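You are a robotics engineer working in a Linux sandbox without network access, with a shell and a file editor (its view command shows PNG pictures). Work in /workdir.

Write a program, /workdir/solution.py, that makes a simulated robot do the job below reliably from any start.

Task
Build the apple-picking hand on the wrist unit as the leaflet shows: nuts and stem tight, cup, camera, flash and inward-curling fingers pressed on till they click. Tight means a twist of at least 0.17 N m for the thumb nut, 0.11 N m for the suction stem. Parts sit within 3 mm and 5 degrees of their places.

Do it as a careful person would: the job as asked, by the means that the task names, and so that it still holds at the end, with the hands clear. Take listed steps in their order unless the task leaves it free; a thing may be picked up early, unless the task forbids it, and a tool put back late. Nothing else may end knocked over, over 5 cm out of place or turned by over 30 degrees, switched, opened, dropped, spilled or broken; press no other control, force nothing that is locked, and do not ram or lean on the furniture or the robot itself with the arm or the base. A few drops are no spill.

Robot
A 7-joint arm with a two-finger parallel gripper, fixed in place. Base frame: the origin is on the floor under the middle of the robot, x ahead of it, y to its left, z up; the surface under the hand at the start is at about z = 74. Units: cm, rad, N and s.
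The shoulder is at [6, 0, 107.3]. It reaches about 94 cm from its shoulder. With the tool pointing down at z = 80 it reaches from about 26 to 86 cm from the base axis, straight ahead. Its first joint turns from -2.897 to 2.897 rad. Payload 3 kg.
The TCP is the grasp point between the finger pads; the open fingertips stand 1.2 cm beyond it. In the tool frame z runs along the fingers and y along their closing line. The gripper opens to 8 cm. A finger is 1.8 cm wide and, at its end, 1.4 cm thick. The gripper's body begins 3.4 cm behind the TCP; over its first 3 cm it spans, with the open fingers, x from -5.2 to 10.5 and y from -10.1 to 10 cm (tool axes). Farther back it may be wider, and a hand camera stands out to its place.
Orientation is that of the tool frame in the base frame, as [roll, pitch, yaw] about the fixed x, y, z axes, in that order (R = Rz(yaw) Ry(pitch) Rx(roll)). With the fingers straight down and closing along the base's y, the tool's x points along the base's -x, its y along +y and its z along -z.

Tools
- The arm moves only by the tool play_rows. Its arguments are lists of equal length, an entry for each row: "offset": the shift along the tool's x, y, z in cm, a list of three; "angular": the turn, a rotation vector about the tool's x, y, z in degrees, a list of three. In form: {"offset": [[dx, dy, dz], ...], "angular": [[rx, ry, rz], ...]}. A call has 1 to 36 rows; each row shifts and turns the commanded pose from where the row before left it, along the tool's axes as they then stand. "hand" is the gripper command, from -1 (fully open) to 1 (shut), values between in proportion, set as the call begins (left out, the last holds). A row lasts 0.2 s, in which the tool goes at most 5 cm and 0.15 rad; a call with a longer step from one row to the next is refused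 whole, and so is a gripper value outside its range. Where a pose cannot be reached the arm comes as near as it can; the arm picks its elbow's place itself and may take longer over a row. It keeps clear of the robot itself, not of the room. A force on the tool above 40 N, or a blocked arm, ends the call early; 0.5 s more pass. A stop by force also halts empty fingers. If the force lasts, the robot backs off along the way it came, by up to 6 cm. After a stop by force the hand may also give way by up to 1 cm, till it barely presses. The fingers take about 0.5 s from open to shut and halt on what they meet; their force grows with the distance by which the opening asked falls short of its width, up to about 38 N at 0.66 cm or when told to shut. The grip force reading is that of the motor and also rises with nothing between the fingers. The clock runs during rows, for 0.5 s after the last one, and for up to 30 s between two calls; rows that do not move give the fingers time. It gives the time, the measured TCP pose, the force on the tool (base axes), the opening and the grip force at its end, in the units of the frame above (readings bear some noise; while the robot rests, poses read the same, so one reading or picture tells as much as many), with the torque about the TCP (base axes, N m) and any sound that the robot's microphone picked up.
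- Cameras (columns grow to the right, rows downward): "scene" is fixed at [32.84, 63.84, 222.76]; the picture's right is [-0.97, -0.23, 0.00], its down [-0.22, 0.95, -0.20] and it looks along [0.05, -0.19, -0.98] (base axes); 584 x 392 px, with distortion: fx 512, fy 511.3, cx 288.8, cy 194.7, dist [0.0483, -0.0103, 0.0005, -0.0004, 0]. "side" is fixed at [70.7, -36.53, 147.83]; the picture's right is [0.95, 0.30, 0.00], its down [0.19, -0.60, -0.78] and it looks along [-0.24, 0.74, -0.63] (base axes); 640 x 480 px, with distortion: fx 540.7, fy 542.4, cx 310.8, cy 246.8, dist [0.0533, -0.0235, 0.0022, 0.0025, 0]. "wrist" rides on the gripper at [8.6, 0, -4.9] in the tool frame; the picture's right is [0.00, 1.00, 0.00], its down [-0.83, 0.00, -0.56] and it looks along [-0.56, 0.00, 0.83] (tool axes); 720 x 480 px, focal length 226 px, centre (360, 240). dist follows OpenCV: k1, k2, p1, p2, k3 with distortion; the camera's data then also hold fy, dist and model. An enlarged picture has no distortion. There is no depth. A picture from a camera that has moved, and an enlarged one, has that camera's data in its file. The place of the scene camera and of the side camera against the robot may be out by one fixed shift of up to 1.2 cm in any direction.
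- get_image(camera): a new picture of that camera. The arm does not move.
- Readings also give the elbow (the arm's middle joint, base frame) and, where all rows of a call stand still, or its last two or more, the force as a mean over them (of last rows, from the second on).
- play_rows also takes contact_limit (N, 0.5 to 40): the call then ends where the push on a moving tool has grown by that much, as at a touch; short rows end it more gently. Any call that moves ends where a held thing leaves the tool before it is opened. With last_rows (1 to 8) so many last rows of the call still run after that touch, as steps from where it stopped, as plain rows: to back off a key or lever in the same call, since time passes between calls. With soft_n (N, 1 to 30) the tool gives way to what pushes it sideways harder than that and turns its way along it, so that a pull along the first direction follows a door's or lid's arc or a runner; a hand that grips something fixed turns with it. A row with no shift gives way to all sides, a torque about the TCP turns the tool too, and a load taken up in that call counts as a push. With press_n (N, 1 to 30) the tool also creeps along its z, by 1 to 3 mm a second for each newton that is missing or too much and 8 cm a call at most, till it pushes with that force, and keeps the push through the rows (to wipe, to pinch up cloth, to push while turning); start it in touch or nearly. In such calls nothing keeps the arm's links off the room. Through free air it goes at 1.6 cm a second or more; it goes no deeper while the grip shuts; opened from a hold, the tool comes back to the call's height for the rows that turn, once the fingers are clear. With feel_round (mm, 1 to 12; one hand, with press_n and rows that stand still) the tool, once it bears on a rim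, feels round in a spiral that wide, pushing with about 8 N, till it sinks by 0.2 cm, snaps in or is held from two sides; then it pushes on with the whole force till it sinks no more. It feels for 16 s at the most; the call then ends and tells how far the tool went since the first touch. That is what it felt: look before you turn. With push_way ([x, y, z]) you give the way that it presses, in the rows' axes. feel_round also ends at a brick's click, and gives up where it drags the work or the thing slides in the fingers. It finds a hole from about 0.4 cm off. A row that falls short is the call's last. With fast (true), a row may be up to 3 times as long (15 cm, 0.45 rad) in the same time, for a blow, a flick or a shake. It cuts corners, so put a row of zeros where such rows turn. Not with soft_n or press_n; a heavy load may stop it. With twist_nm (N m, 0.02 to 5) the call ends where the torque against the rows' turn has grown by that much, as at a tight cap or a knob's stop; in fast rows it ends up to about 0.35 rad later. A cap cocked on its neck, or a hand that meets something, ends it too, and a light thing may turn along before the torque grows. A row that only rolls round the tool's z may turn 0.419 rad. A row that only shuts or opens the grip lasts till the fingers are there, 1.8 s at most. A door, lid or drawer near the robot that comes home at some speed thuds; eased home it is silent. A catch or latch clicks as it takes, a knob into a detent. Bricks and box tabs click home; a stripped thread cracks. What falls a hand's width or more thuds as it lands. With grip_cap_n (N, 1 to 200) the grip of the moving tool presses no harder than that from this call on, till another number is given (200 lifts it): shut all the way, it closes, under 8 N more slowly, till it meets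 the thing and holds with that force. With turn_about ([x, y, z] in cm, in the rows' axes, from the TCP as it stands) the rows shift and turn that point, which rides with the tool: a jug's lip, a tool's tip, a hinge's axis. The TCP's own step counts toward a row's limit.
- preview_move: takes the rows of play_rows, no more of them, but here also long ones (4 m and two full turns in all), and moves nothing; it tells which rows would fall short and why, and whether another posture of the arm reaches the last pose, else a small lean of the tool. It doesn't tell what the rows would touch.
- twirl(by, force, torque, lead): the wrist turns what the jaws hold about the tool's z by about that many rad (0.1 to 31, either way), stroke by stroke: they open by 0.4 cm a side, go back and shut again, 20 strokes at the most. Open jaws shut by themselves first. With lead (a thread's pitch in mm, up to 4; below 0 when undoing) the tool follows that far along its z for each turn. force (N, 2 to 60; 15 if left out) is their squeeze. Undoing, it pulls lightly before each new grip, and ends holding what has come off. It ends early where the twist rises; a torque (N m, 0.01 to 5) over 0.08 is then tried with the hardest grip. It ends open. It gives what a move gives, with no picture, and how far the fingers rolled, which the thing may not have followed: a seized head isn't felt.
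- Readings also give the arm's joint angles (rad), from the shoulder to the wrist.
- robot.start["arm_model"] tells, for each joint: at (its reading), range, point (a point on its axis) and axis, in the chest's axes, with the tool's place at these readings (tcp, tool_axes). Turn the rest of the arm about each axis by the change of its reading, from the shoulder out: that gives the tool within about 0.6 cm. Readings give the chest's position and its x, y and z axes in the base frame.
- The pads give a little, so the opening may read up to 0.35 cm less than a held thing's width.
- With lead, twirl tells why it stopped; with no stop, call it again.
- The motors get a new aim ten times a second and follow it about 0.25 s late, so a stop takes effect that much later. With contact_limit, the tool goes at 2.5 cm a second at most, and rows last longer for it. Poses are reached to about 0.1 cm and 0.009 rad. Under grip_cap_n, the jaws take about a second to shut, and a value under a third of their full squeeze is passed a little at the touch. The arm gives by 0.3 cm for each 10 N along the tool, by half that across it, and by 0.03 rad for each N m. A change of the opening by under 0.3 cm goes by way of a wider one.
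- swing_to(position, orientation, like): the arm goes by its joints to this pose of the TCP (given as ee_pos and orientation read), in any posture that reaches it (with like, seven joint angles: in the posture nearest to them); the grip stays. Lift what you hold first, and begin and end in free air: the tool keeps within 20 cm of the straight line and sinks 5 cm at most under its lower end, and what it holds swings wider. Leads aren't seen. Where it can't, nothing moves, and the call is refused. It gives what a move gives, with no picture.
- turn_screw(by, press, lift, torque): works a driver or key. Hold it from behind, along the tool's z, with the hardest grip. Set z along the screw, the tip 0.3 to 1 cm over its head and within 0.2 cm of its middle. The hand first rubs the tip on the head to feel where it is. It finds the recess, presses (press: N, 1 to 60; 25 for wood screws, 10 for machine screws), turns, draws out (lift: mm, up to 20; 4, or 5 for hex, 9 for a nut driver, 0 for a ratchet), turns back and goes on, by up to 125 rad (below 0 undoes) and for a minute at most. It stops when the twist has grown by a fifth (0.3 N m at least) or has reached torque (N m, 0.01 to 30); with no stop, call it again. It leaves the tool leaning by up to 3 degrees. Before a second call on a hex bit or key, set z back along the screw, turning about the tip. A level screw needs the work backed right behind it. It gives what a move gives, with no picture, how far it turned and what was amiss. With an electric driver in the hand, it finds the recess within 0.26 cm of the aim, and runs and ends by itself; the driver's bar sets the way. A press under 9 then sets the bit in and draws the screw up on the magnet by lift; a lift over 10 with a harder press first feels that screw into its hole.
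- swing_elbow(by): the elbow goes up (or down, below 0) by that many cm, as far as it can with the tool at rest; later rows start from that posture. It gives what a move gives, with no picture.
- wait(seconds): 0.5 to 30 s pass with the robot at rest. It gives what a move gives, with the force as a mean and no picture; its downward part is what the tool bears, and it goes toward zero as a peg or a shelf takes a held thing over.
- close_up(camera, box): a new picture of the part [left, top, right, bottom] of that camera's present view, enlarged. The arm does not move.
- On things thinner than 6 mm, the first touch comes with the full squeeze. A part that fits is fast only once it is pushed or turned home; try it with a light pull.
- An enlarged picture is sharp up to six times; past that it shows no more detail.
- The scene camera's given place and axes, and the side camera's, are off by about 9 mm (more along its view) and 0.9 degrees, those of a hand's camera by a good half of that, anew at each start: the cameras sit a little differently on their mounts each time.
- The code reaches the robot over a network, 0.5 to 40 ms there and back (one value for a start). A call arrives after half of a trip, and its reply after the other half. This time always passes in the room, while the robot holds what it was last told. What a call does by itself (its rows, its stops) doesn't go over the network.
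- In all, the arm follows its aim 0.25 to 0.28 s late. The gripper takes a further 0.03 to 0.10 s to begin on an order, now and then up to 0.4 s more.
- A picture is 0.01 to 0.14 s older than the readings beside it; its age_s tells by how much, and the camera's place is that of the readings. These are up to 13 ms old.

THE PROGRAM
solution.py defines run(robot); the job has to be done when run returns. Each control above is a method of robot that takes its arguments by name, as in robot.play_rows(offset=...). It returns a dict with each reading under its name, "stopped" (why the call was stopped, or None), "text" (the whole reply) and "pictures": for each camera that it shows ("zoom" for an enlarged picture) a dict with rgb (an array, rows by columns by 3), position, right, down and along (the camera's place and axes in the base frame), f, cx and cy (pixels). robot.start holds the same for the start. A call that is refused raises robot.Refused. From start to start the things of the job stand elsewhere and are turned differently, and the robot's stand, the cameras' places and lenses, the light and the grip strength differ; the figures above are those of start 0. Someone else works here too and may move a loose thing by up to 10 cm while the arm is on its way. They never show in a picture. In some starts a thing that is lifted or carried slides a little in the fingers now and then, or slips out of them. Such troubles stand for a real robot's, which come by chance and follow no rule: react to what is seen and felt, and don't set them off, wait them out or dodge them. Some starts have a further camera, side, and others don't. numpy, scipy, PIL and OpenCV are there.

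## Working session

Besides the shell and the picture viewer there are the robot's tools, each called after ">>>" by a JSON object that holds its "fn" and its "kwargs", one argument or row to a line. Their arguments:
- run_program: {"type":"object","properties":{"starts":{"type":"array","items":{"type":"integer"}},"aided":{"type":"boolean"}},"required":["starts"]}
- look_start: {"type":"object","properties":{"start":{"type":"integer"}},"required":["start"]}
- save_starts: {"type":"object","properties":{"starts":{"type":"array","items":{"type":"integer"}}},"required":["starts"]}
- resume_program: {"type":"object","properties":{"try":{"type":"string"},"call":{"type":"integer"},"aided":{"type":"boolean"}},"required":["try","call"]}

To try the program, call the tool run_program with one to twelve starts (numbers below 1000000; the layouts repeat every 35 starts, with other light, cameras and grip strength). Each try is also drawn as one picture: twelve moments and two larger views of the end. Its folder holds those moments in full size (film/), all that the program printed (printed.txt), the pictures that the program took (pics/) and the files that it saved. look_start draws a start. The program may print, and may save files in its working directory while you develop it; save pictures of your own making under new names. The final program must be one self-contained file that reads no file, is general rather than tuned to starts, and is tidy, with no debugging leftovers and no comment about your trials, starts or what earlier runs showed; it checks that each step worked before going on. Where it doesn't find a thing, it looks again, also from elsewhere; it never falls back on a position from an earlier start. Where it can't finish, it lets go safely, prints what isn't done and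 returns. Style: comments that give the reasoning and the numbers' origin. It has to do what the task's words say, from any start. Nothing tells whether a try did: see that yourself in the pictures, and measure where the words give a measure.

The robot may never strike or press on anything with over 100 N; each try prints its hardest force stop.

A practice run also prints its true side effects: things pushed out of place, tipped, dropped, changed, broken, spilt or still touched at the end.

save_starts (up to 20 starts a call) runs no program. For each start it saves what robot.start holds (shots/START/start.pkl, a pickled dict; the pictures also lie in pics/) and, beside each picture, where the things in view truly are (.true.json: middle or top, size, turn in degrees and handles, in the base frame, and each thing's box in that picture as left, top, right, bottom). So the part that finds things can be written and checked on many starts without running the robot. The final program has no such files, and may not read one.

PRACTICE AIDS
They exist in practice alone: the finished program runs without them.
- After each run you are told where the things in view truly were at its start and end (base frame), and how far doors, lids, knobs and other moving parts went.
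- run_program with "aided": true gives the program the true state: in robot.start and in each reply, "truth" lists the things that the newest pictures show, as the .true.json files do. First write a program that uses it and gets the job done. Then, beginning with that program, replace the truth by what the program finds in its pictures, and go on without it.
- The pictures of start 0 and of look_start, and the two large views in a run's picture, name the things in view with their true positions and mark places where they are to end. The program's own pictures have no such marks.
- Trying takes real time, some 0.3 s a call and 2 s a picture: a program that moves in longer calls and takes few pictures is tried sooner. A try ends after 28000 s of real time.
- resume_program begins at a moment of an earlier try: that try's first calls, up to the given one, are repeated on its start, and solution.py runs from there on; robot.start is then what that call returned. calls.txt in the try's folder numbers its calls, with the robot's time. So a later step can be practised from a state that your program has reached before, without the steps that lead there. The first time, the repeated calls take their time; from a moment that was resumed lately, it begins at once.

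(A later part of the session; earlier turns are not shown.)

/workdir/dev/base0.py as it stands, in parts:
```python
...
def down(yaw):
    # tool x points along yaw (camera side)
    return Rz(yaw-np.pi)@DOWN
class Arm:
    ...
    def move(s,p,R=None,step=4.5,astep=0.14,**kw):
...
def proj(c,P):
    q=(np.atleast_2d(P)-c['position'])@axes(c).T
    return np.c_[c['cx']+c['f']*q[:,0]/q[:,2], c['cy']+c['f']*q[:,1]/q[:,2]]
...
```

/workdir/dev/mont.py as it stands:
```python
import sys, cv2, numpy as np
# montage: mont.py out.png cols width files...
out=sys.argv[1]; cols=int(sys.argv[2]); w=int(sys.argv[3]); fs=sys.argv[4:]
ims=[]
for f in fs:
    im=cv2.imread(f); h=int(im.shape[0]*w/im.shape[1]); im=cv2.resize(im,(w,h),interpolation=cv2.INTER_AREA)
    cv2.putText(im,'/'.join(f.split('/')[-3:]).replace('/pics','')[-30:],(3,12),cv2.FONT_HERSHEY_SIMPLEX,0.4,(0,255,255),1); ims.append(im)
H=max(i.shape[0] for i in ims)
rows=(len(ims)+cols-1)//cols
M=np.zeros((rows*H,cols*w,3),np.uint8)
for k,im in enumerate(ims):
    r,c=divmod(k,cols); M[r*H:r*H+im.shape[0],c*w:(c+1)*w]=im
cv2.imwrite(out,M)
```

View /workdir/pics/m1.png

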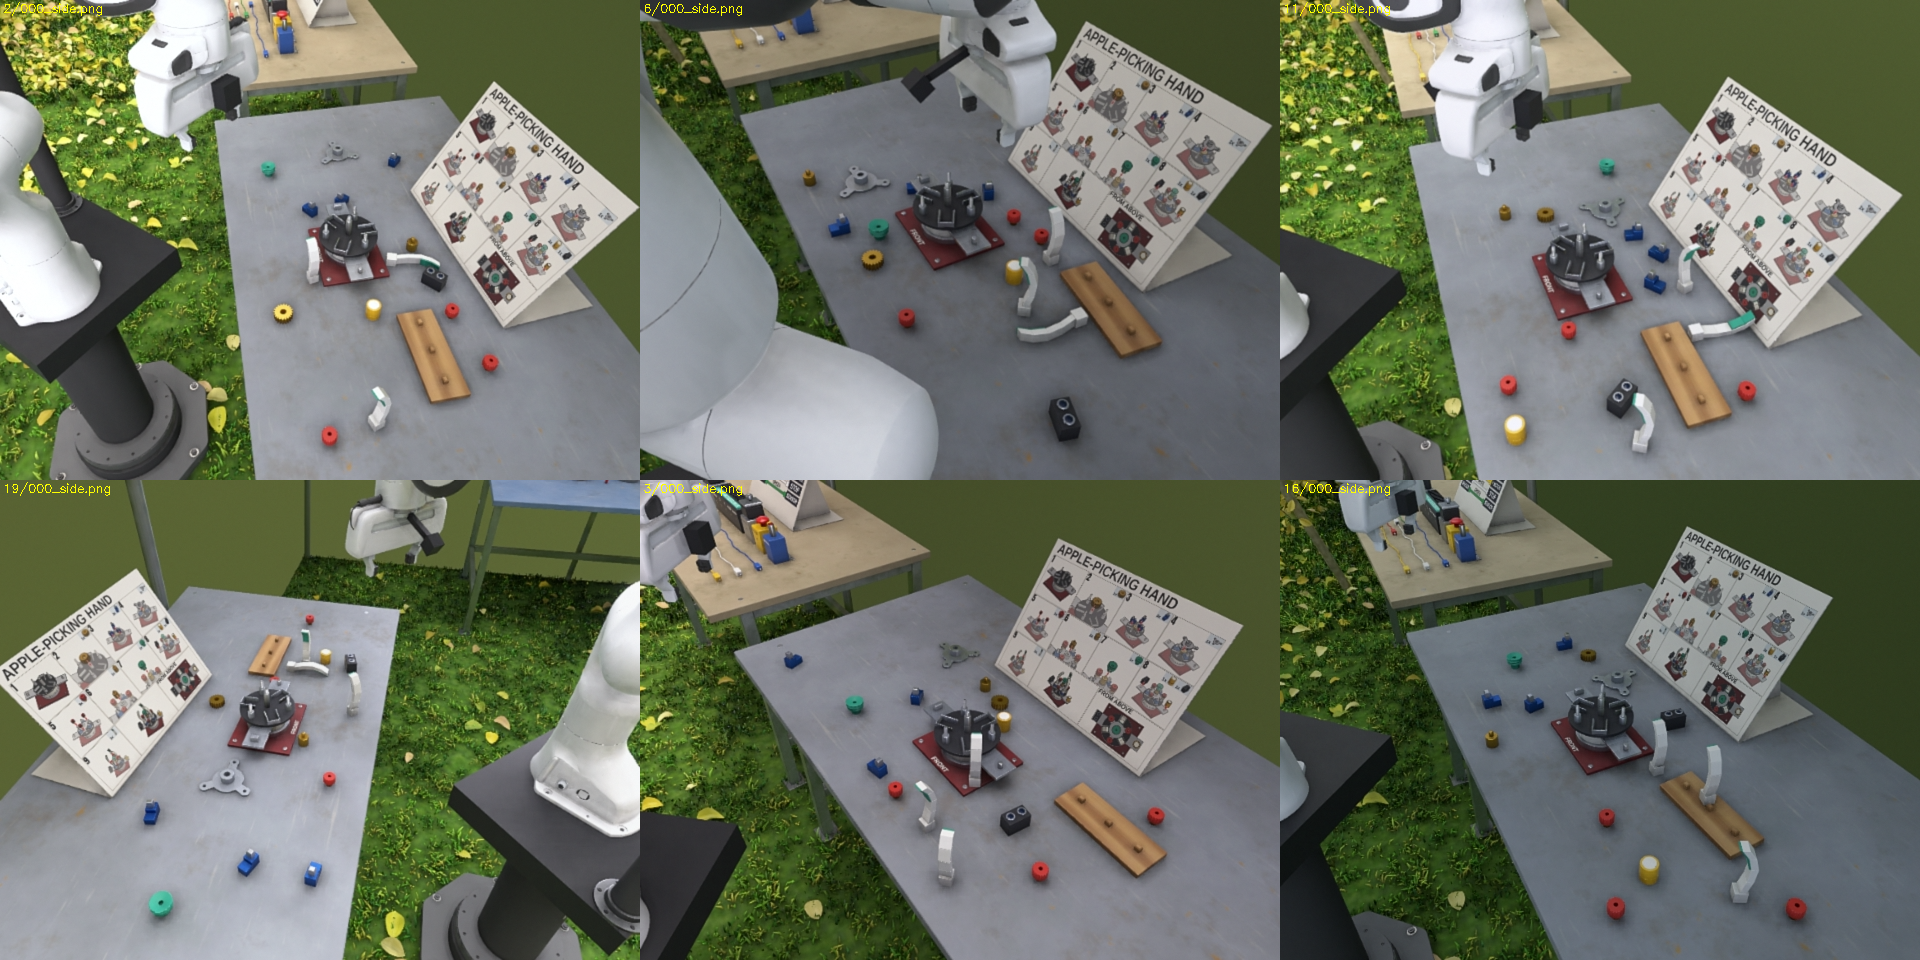

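```bash
cd /workdir; cat >> dev/base0.py <<'EOF'
def zoom_at(robot,c,P,half):
    u=proj(c,P)[0]
    u[0]=np.clip(u[0],half*1.5,720-half*1.5);u[1]=np.clip(u[1],half,480-half)
    box=[int(u[0]-half*1.5),int(u[1]-half),int(u[0]-half*1.5)+3*half,int(u[1]-half)+2*half]
    return robot.close_up(camera='wrist',box=box)
def nominal(a):
    R=a.R; A=np.array([[0,1,0],[-.8267,0,-.5627],[-.5627,0,.8267]])@R.T
    return dict(position=a.p+R@[8.6,0,-4.9],right=A[0],down=A[1],along=A[2],f=226.5,cx=360,cy=240)
EOF
cat dev/base0.py > solution.py; cat >> solution.py <<'EOF'
def run(robot):
    a=Arm(robot); log=[]
    def shot(tag,P,half):
        r=zoom_at(robot,nominal(a),P,half); c=dict(r['pictures']['zoom']); c.pop('rgb')
        log.append((tag,c,{k:v for k,v in a.r.items() if k!='pictures'}))
        print(tag,'bias',np.round(a.p+a.R@[8.6,0,-4.9]-c['position'],3))
    def goto(P,rel,hd,z):
        P=np.array(P,float)
        th=np.arctan2(P[1],P[0]-6); yaw=np.pi+th+rel
        x=np.array([np.cos(yaw),np.sin(yaw),0])
        p=P+x*(hd-8.6); p[2]=z
        # go in two halves so the turn takes the right way round
        cur=a.rel if hasattr(a,'rel') else 0
        if abs(rel-cur)>2:
            a.move((a.p+p)/2,down(np.pi+th+(rel+cur)/2))
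        a.move(p,down(yaw)); a.rel=rel
    U=[46.4,44.7,79]
    for rel in (-1.9,-1.0,0,1.0,2.0,3.1):
        goto(U,rel,12,94); shot('unit',U,100)
        shot('unitc',[46.4,44.7,81],56)
    goto(U,0,0,94); shot('unit',U,90); shot('unitc',[46.4,44.7,81],56)
    parts={'gear':[26.1,38.5,74.8],'kn':[28.6,31.1,75.9],'cam':[26.6,48.6,75.6],'nut':[32.8,50.7,75.2],'cover':[27.4,67.7,75.1],'cup':[11,70.5,75.4],'stem':[53,51.3,75.6],'flash':[53.2,35.5,75.6],'finger':[73,13.1,79.4]}
    for k,P in parts.items():
        for rel,hd,z in ((0,0,88),(0,18,88),(1.6,18,88)):
            if k in('stem','flash'): z=90
            goto(P,rel,hd,z); shot(k,P,{'cover':70,'finger':70}.get(k,40))
    pickle.dump(log,open('log.pkl','wb'))
EOF
```

```text
(no output)
```

>>> {"fn": "run_program", "kwargs": {
  "starts": [0]
}}

```text
start 0: the program ran to its end; ended at 98 s after 76 calls; force stops 0; side effects: none; picture: runs/004_start0/film.png
truly, at the start (base frame, cm): drive gear middle [26.1, 38.5, 74.8], turned 39.0 degrees; knuckle block middle [28.6, 31.1, 75.9], turned 41.0 degrees; knuckle block middle [37.2, 57.7, 75.9], turned -95.0 degrees; knuckle block middle [20.4, 46.1, 75.9], turned -158.0 degrees; three-armed cover middle [27.4, 67.7, 75.1], turned -146.0 degrees; thumb nut middle [32.8, 50.7, 75.2], turned -135.0 degrees; thumb nut middle [85.8, 22.4, 75.2], turned -144.0 degrees; thumb nut middle [44.7, 25.0, 75.2], turned 26.0 degrees; suction stem middle [53.0, 51.3, 75.6], turned -21.0 degrees; suction cup middle [11.0, 70.5, 75.4], turned -45.0 degrees; fruit camera middle [26.6, 48.6, 75.6], turned 4.0 degrees; flash head middle [53.2, 35.5, 75.6], turned 58.0 degrees; curved finger middle [46.9, 30.1, 79.4], turned -153.0 degrees;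 curved finger middle [73.0, 13.1, 79.4], turned 80.0 degrees; curved finger middle [58.9, 50.1, 79.4], turned -46.0 degrees
truly, at the end (base frame, cm): drive gear middle [26.1, 38.5, 74.8], turned 39.0 degrees; knuckle block middle [28.6, 31.1, 75.9], turned 41.0 degrees; knuckle block middle [37.2, 57.7, 75.9], turned -95.0 degrees; knuckle block middle [20.4, 46.1, 75.9], turned -158.0 degrees; three-armed cover middle [27.4, 67.7, 75.1], turned -146.0 degrees; thumb nut middle [32.8, 50.7, 75.2], turned -135.0 degrees; thumb nut middle [85.8, 22.4, 75.2], turned -144.0 degrees; thumb nut middle [44.7, 25.0, 75.2], turned 26.0 degrees; suction stem middle [53.0, 51.3, 75.6], turned -21.0 degrees; suction cup middle [11.0, 70.5, 75.4], turned -45.0 degrees; fruit camera middle [26.6, 48.6, 75.6], turned 4.0 degrees; flash head middle [53.2, 35.5, 75.6], turned 58.0 degrees; curved finger middle [46.9, 30.1, 79.4], turned -153.0 degrees; curved finger middle [73.0, 13.1, 79.4], turned 80.0 degrees; curved finger middle [58.9, 50.1, 79.4], turned -46.0 degrees; peg board middle [70.0, 31.1, 75.1], turned -45.0 degrees
one t 62.6 q [0.775, 0.798, 0.469, 1.466, -0.407, 0.976, -1.508]
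cover bias [ 0.113 -0.112  0.014]
move [11.61 79.08 88.  ] err [0.252 0.042 0.14 ] [-0.0019  0.0017 -0.0044] F [0.7, 0.1, 0.5] w 8.0 None t 65.3 q [1.372, 1.098, 0.257, 0.85, -0.239, 1.218, 0.08]
cup bias [ 0.162 -0.136  0.017]
move [10.34 61.12 88.  ] err [-0.065  0.006 -0.1  ] [0.0021 0.0014 0.0006] F [0.6, 0.0, 0.1] w 8.0 None t 67.1 q [1.19, 0.471, 0.323, 1.977, -0.216, 0.726, 0.141]
cup bias [ 0.144 -0.169 -0.047]
move [20.39 70.11 88.  ] err [-0.082 -0.019  0.   ] [-0.0035  0.0021  0.0046] F [0.1, -0.6, 0.2] w 8.0 None t 70.1 q [0.962, 0.812, 0.529, 1.473, -0.454, 0.986, -1.494]
cup bias [ 0.115 -0.101 -0.037]
move [58.81 57.64 90.  ] err [ 0.08  -0.251 -0.12 ] [0.0075 0.0008 0.0035] F [-0.9, 0.2, 0.1] w 8.0 None t 74.9 q [0.777, 0.969, 0.086, 1.019, -0.072, 1.152, 0.021]
stem bias [ 0.156 -0.138  0.017]
move [46.65 44.37 90.  ] err [0.1   0.341 0.05 ] [ 0.0019 -0.0039 -0.0055] F [0.2, 0.3, -0.1] w 8.0 None t 76.5 q [0.768, 0.389, 0.066, 2.012, -0.04, 0.74, 0.035]
stem bias [ 0.147 -0.128  0.006]
move [60.11 45.16 90.  ] err [-0.283 -0.005 -0.1  ] [-0.0071  0.0034  0.0075] F [-0.3, 0.3, -0.1] w 8.0 None t 79.6 q [0.447, 0.688, 0.311, 1.548, -0.246, 0.951, -1.6]
stem bias [ 0.096 -0.078 -0.043]
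move [60.07 40.67 90.  ] err [ 0.117 -0.049  0.12 ] [ 0.0065 -0.0027 -0.0083] F [-0.1, 0.2, -0.1] w 8.0 None t 82.8 q [0.661, 0.578, -0.023, 1.695, 0.023, 0.864, -0.009]
flash bias [ 0.111 -0.124 -0.022]
move [45.69 29.85 90.  ] err [-0.008  0.09   0.25 ] [-0.0011 -0.0046 -0.0043] F [-0.7, 0.4, 0.4] w 8.0 None t 85.2 q [0.663, 0.124, -0.016, 2.407, -0.003, 0.607, 0.01]
flash bias [ 0.133 -0.135 -0.006]
move [59.07 28.16 90.  ] err [-0.117  0.064 -0.3  ] [-0.0063  0.0047  0.0007] F [-0.1, -0.3, 0.2] w 8.0 None t 89.0 q [0.393, 0.387, 0.101, 2.023, -0.061, 0.742, -1.716]
flash bias [ 0.116 -0.104 -0.013]
move [81.44 14.75 88.  ] err [0.1  0.08 0.2 ] [-0.0023  0.0036  0.0025] F [-0.8, 0.0, 1.0] w 8.0 None t 92.6 q [0.349, 0.956, -0.253, 1.107, 0.229, 1.108, -0.098]
finger bias [ 0.122 -0.1    0.004]
move [63.77 11.3  88.  ] err [ 0.165 -0.196 -0.25 ] [-0.001  -0.0033  0.0055] F [-0.5, 1.3, 0.4] w 8.0 None t 95.0 q [0.517, 0.415, -0.332, 2.072, 0.208, 0.681, -0.148]
finger bias [ 0.143 -0.122 -0.006]
move [75.07  3.93 88.  ] err [-0.142 -0.011  0.   ] [ 0.0048  0.0017 -0.0045] F [0.0, 0.7, -0.4] w 8.0 None t 98.3 q [0.106, 0.653, -0.059, 1.627, 0.054, 0.864, -1.765]
finger bias [ 0.126 -0.13  -0.003]
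```

```bash
cd /workdir; ls runs; ls runs/004*; cat runs/004*/printed.txt | cut -c1-200
```

```text
001_start0
003_start0
004_start0
calls.txt
film
film.png
log.pkl
pics
printed.txt
solution.py
move [44.75 47.67 94.  ] err [-0.    -0.023 -0.09 ] [ 0.0019  0.0006 -0.0035] F [0.3, 0.9, -0.1] w 8.0 None t 2.5 q [0.855, 0.349, 0.035, 1.955, -0.014, 0.838, 1.965]
unit bias [ 0.126 -0.106 -0.023]
unitc bias [ 0.156 -0.116 -0.013]
move [43.05 45.26 94.  ] err [0.084 0.085 0.08 ] [-0.001  -0.0039  0.0105] F [0.5, -0.1, -0.4] w 8.0 None t 4.6 q [0.731, 0.276, 0.159, 2.068, -0.065, 0.801, 1.084]
unit bias [ 0.152 -0.119 -0.014]
unitc bias [ 0.142 -0.129 -0.014]
move [44.12 42.18 94.  ] err [-0.09  -0.088  0.02 ] [-0.0004  0.0025 -0.0033] F [-0.7, -0.2, 0.7] w 8.0 None t 6.9 q [0.574, 0.234, 0.267, 2.136, -0.084, 0.784, 0.061]
unit bias [ 0.115 -0.129 -0.003]
unitc bias [ 0.125 -0.139 -0.003]
move [47.29 41.42 94.  ] err [-0.041  0.021  0.   ] [0.0015 0.0021 0.0007] F [0.2, -0.8, 0.0] w 8.0 None t 9.4 q [0.429, 0.29, 0.37, 2.07, -0.141, 0.806, -0.951]
unit bias [ 0.159 -0.155  0.003]
unitc bias [ 0.169 -0.155  0.003]
move [49.64 43.68 94.  ] err [ 0.118 -0.067 -0.04 ] [-0.0046 -0.0027 -0.0013] F [-0.3, 0.8, -0.3] w 8.0 None t 11.7 q [0.358, 0.396, 0.459, 1.932, -0.234, 0.864, -1.895]
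unit bias [ 0.134 -0.116  0.004]
unitc bias [ 0.144 -0.096  0.004]
move [48.78 47.13 94.  ] err [-0.013  0.085  0.01 ] [ 0.0011  0.004  -0.0003] F [-0.1, -0.3, 0.4] w 8.0 None t 14.0 q [0.251, 0.501, 0.648, 1.843, -0.368, 0.923, -2.869]
unit bias [ 0.128 -0.112 -0.017]
unitc bias [ 0.108 -0.082 -0.017]
move [50.47 49.15 94.  ] err [-0.048 -0.075  0.015] [ 0.004  -0.001  -0.0043] F [-0.6, 0.5, -1.0] w 8.0 None t 17.1 q [0.497, 0.51, 0.384, 1.745, -0.229, 0.929, -1.407]
move [52.17 51.08 94.  ] err [0.034 0.07  0.06 ] [-0.004   0.0015  0.0017] F [-0.5, -0.8, -0.3] w 8.0 None t 20.1 q [0.728, 0.565, 0.131, 1.607, -0.087, 0.976, 0.049]
unit bias [ 0.152 -0.12   0.034]
unitc bias [ 0.152 -0.12   0.044]
move [30.08 46.12 88.  ] err [ 0.15  -0.054 -0.08 ] [ 0.0036 -0.0082  0.0029] F [0.5, -0.1, -0.3] w 8.0 None t 21.9 q [0.852, 0.234, 0.229, 2.334, -0.106, 0.574, 0.072]
gear bias [ 0.132 -0.123 -0.06 ]
move [21.75 30.17 88.  ] err [-0.29  -0.177 -0.1  ] [0.0013 0.0068 0.0009] F [-1.0, 0.8, -0.2] w 8.0 None t 23.9 q [0.869, -0.222, 0.26, 2.918, 0.148, 0.443, -0.101]
gear bias [ 0.14  -0.144 -0.043]
move [34.56 34.39 88.  ] err [0.094 0.135 0.15 ] [-0.0095  0.0002 -0.0021] F [-0.4, -0.7, 0.4] w 8.0 None t 27.0 q [0.803, 0.063, 0.073, 2.567, -0.019, 0.52, -1.794]
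gear bias [ 0.13  -0.095  0.014]
move [33.66 38.06 88.  ] err [-0.016  0.053  0.03 ] [ 0.005  -0.0017  0.0002] F [0.1, 0.4, -0.4] w 8.0 None t 30.2 q [0.911, 0.115, 0.031, 2.501, -0.003, 0.52, 0.003]
kn bias [ 0.138 -0.142  0.007]
move [23.07 23.5  88.  ] err [ 0.126 -0.166 -0.05 ] [ 0.0078 -0.0012  0.0032] F [0.0, 0.1, 0.4] w 8.0 None t 33.1 q [0.349, -0.464, 0.799, 3.035, 0.681, 0.538, -0.457]
kn bias [ 0.151 -0.151  0.01 ]
move [36.36 25.8  88.  ] err [ 0.008  0.112 -0.1  ] [-0.0074 -0.001   0.0002] F [-1.0, -0.1, 0.4] w 8.0 None t 36.1 q [0.215, -0.058, 0.504, 2.728, 0.047, 0.469, -1.868]
kn bias [ 0.128 -0.132 -0.027]
move [29.96 56.52 88.  ] err [0.064 0.202 0.12 ] [-0.0033 -0.0025 -0.0093] F [0.1, -0.6, -0.5] w 8.0 None t 38.8 q [0.771, 0.494, 0.419, 1.957, -0.291, 0.752, 0.201]
cam bias [ 0.098 -0.111  0.027]
move [22.93 39.95 88.  ] err [ 0.078 -0.105 -0.24 ] [0.0068 0.0032 0.0067] F [0.4, -0.2, -0.7] w 8.0 None t 41.2 q [0.62, 0.038, 0.539, 2.625, -0.033, 0.478, 0.012]
cam bias [ 0.133 -0.123 -0.013]
move [35.36 45.19 88.  ] err [-0.078 -0.046  0.19 ] [-0.0038  0.0058 -0.0003] F [-0.4, 0.2, -0.6] w 8.0 None t 44.4 q [0.398, 0.323, 0.586, 2.253, -0.295, 0.644, -1.569]
cam bias [ 0.14  -0.127  0.005]
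move [36.82 58.3  88.  ] err [ 0.091 -0.033 -0.09 ] [-0.0007 -0.0014 -0.0019] F [0.1, -0.1, 0.4] w 8.0 None t 48.4 q [0.85, 0.585, 0.258, 1.773, -0.199, 0.808, 0.122]
nut bias [ 0.139 -0.122 -0.01 ]
move [28.41 42.39 88.  ] err [0.013 0.01  0.09 ] [ 0.001  -0.0023 -0.0019] F [0.0, -0.2, -0.6] w 8.0 None t 50.1 q [0.747, 0.141, 0.328, 2.47, -0.091, 0.539, 0.068]
nut bias [ 0.135 -0.12  -0.027]
move [41.24 46.55 88.  ] err [-0.015 -0.062  0.03 ] [0.0014 0.0015 0.0121] F [-0.5, -1.5, -0.3] w 8.0 None t 53.1 q [0.456, 0.419, 0.473, 2.091, -0.291, 0.695, -1.576]
nut bias [ 0.17  -0.099 -0.017]
move [29.99 75.9  88.  ] err [0.198 0.15  0.08 ] [-0.0024  0.0024 -0.006 ] F [0.8, -0.1, -0.4] w 8.0 None t 56.8 q [1.173, 1.136, 0.204, 0.771, -0.192, 1.251, 0.063]
cover bias [ 0.13  -0.153  0.016]
move [24.57 58.74 88.  ] err [ 0.023  0.023 -0.22 ] [ 0.003  -0.0003  0.001 ] F [0.9, 0.3, -1.3] w 8.0 None t 58.8 q [1.038, 0.469, 0.236, 1.967, -0.161, 0.719, 0.105]
cover bias [ 0.154 -0.137  0.014]
move [36.44 65.13 88.  ] err [-0.152 -0.04   0.14 ] [-0.0005 -0.004  -0.004 ] F [0.5, 0.3, 0.7] w 8.0 None t 62.6 q [0.775, 0.798, 0.469, 1.466, -0.407, 0.976, -1.508]
cover bias [ 0.113 -0.112  0.014]
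move [11.61 79.08 88.  ] err [0.252 0.042 0.14 ] [-0.0019  0.0017 -0.0044] F [0.7, 0.1, 0.5] w 8.0 None t 65.3 q [1.372, 1.098, 0.257, 0.85, -0.239, 1.218, 0.08]
cup bias [ 0.162 -0.136  0.017]
move [10.34 61.12 88.  ] err [-0.065  0.006 -0.1  ] [0.0021 0.0014 0.0006] F [0.6, 0.0, 0.1] w 8.0 None t 67.1 q [1.19, 0.471, 0.323, 1.977, -0.216, 0.726, 0.141]
cup bias [ 0.144 -0.169 -0.047]
move [20.39 70.11 88.  ] err [-0.082 -0.019  0.   ] [-0.0035  0.0021  0.0046] F [0.1, -0.6, 0.2] w 8.0 None t 70.1 q [0.962, 0.812, 0.529, 1.473, -0.454, 0.986, -1.494]
cup bias [ 0.115 -0.101 -0.037]
move [58.81 57.64 90.  ] err [ 0.08  -0.251 -0.12 ] [0.0075 0.0008 0.0035] F [-0.9, 0.2, 0.1] w 8.0 None t 74.9 q [0.777, 0.969, 0.086, 1.019, -0.072, 1.152, 0.021]
stem bias [ 0.156 -0.138  0.017]
move [46.65 44.37 90.  ] err [0.1   0.341 0.05 ] [ 0.0019 -0.0039 -0.0055] F [0.2, 0.3, -0.1] w 8.0 None t 76.5 q [0.768, 0.389, 0.066, 2.012, -0.04, 0.74, 0.035]
stem bias [ 0.147 -0.128  0.006]
move [60.11 45.16 90.  ] err [-0.283 -0.005 -0.1  ] [-0.0071  0.0034  0.0075] F [-0.3, 0.3, -0.1] w 8.0 None t 79.6 q [0.447, 0.688, 0.311, 1.548, -0.246, 0.951, -1.6]
stem bias [ 0.096 -0.078 -0.043]
move [60.07 40.67 90.  ] err [ 0.117 -0.049  0.12 ] [ 0.0065 -0.0027 -0.0083] F [-0.1, 0.2, -0.1] w 8.0 None t 82.8 q [0.661, 0.578, -0.023, 1.695, 0.023, 0.864, -0.009]
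flash bias [ 0.111 -0.124 -0.022]
move [45.69 29.85 90.  ] err [-0.008  0.09   0.25 ] [-0.0011 -0.0046 -0.0043] F [-0.7, 0.4, 0.4] w 8.0 None t 85.2 q [0.663, 0.124, -0.016, 2.407, -0.003, 0.607, 0.01]
flash bias [ 0.133 -0.135 -0.006]
move [59.07 28.16 90.  ] err [-0.117  0.064 -0.3  ] [-0.0063  0.0047  0.0007] F [-0.1, -0.3, 0.2] w 8.0 None t 89.0 q [0.393, 0.387, 0.101, 2.023, -0.061, 0.742, -1.716]
flash bias [ 0.116 -0.104 -0.013]
move [81.44 14.75 88.  ] err [0.1  0.08 0.2 ] [-0.0023  0.0036  0.0025] F [-0.8, 0.0, 1.0] w 8.0 None t 92.6 q [0.349, 0.956, -0.253, 1.107, 0.229, 1.108, -0.098]
finger bias [ 0.122 -0.1    0.004]
move [63.77 11.3  88.  ] err [ 0.165 -0.196 -0.25 ] [-0.001  -0.0033  0.0055] F [-0.5, 1.3, 0.4] w 8.0 None t 95.0 q [0.517, 0.415, -0.332, 2.072, 0.208, 0.681, -0.148]
finger bias [ 0.143 -0.122 -0.006]
move [75.07  3.93 88.  ] err [-0.142 -0.011  0.   ] [ 0.0048  0.0017 -0.0045] F [0.0, 0.7, -0.4] w 8.0 None t 98.3 q [0.106, 0.653, -0.059, 1.627, 0.054, 0.864, -1.765]
finger bias [ 0.126 -0.13  -0.003]
```

```bash
cd /workdir; ls runs/004*/pics | grep png | tr '\n' ' '; python3 dev/mont.py pics/m1.png 3 640 $(ls runs/004*/pics/*zoom.png | head -14 | sed -n '1p;3p;5p;6p;8p;10p;12p;13p;14p')
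```

```text
000_scene.png 000_side.png 000_wrist.png 002_zoom.png 003_zoom.png 005_zoom.png 006_zoom.png 009_zoom.png 010_zoom.png 012_zoom.png 013_zoom.png 015_zoom.png 016_zoom.png 019_zoom.png 020_zoom.png 024_zoom.png 025_zoom.png 027_zoom.png 029_zoom.png 032_zoom.png 034_zoom.png 037_zoom.png 039_zoom.png 042_zoom.png 044_zoom.png 047_zoom.png 049_zoom.png 052_zoom.png 054_zoom.png 057_zoom.png 059_zoom.png 062_zoom.png 064_zoom.png 066_zoom.png 069_zoom.png 071_zoom.png 074_zoom.png 076_zoom.png 079_zoom.png 081_zoom.png 084_zoom.png 086_zoom.png 089_zoom.png 091_zoom.png 
```

View /workdir/pics/m1.png

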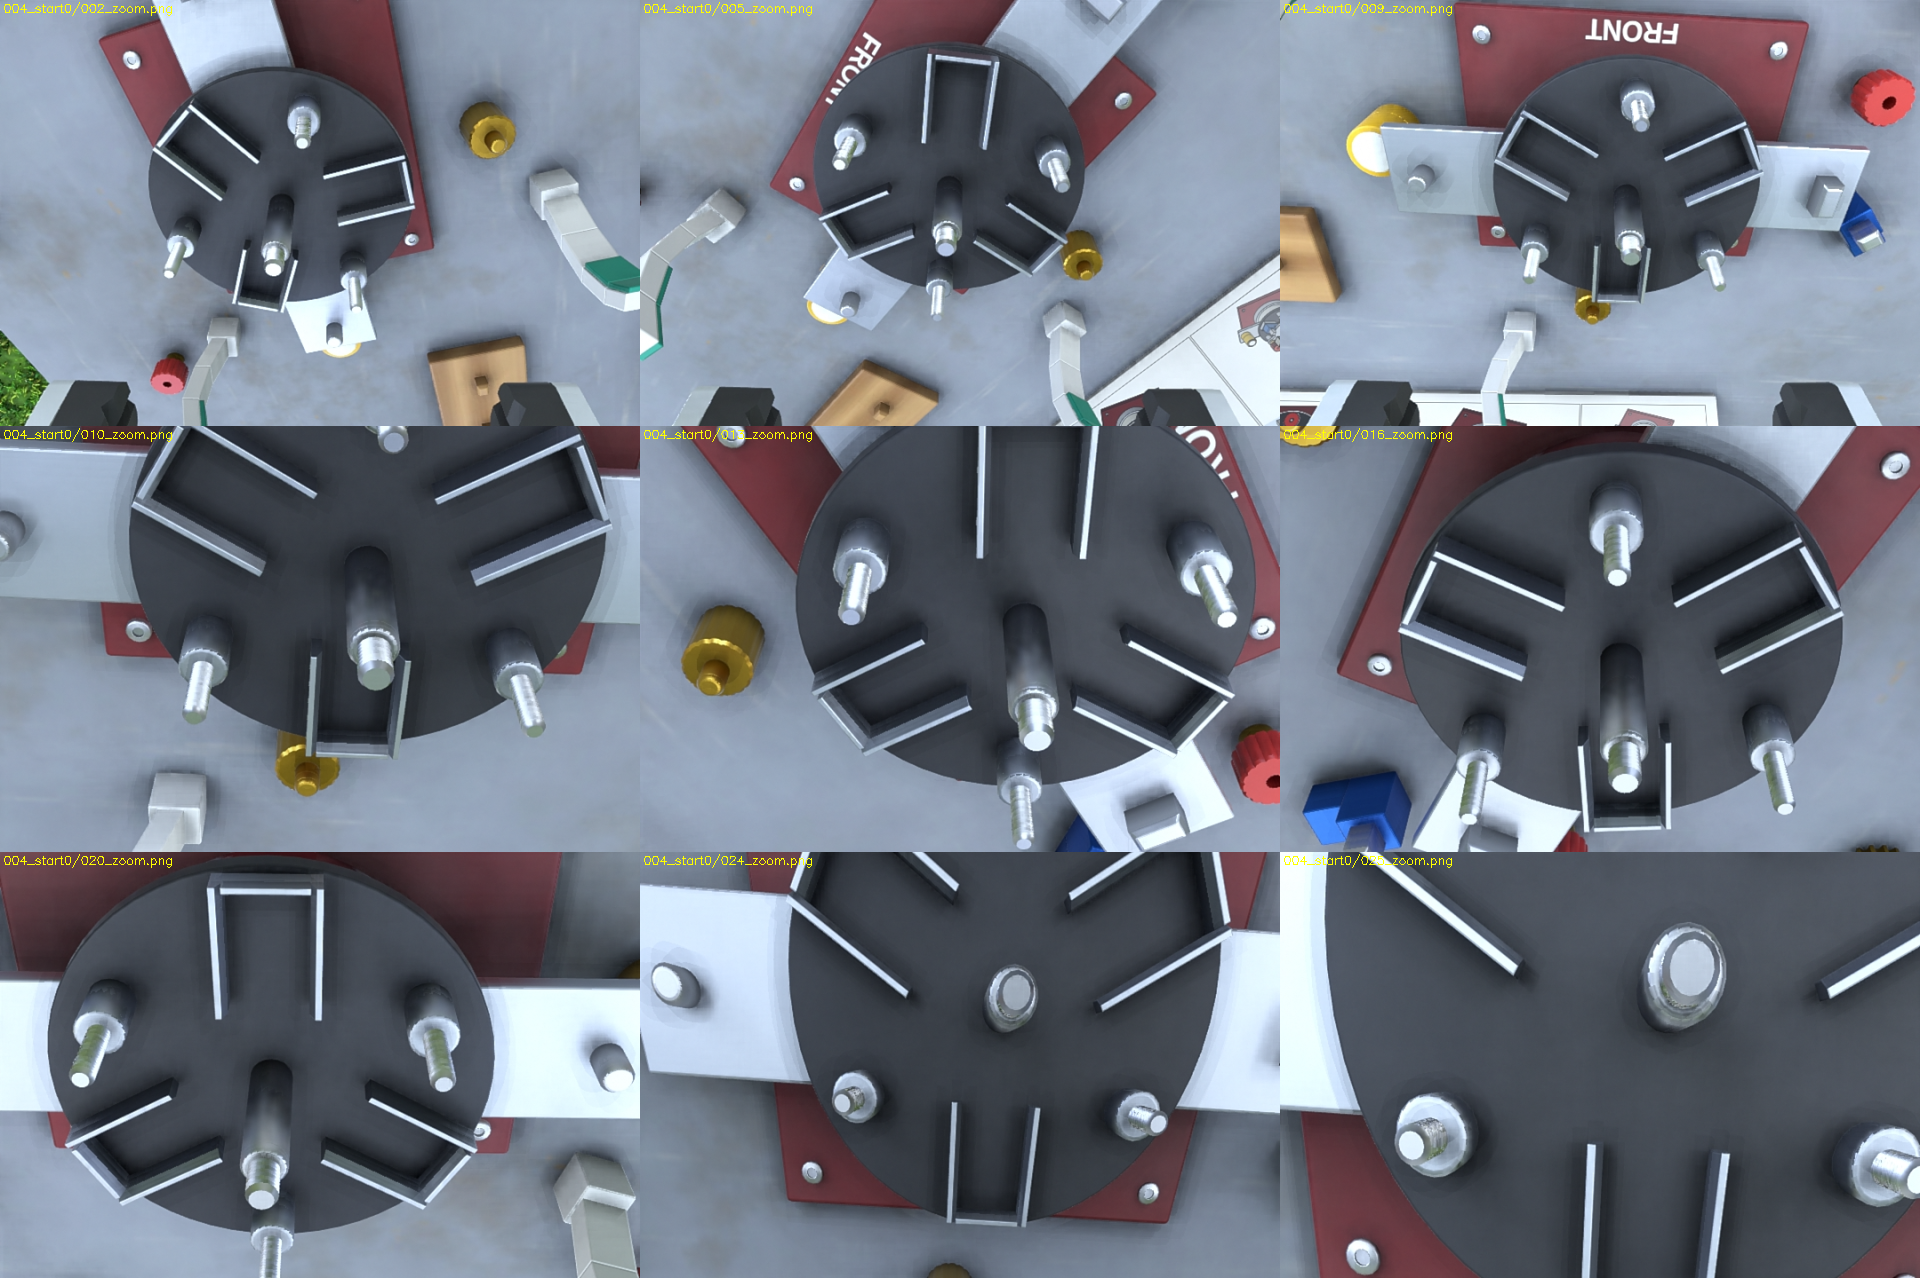

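```bash
cd /workdir; python3 dev/mont.py pics/m1.png 3 640 $(ls runs/004*/pics/*zoom.png | sed -n '15,26p');  python3 dev/mont.py pics/m2.png 3 600 $(ls runs/004*/pics/*zoom.png | sed -n '27,41p')
```

```text
(no output)
```

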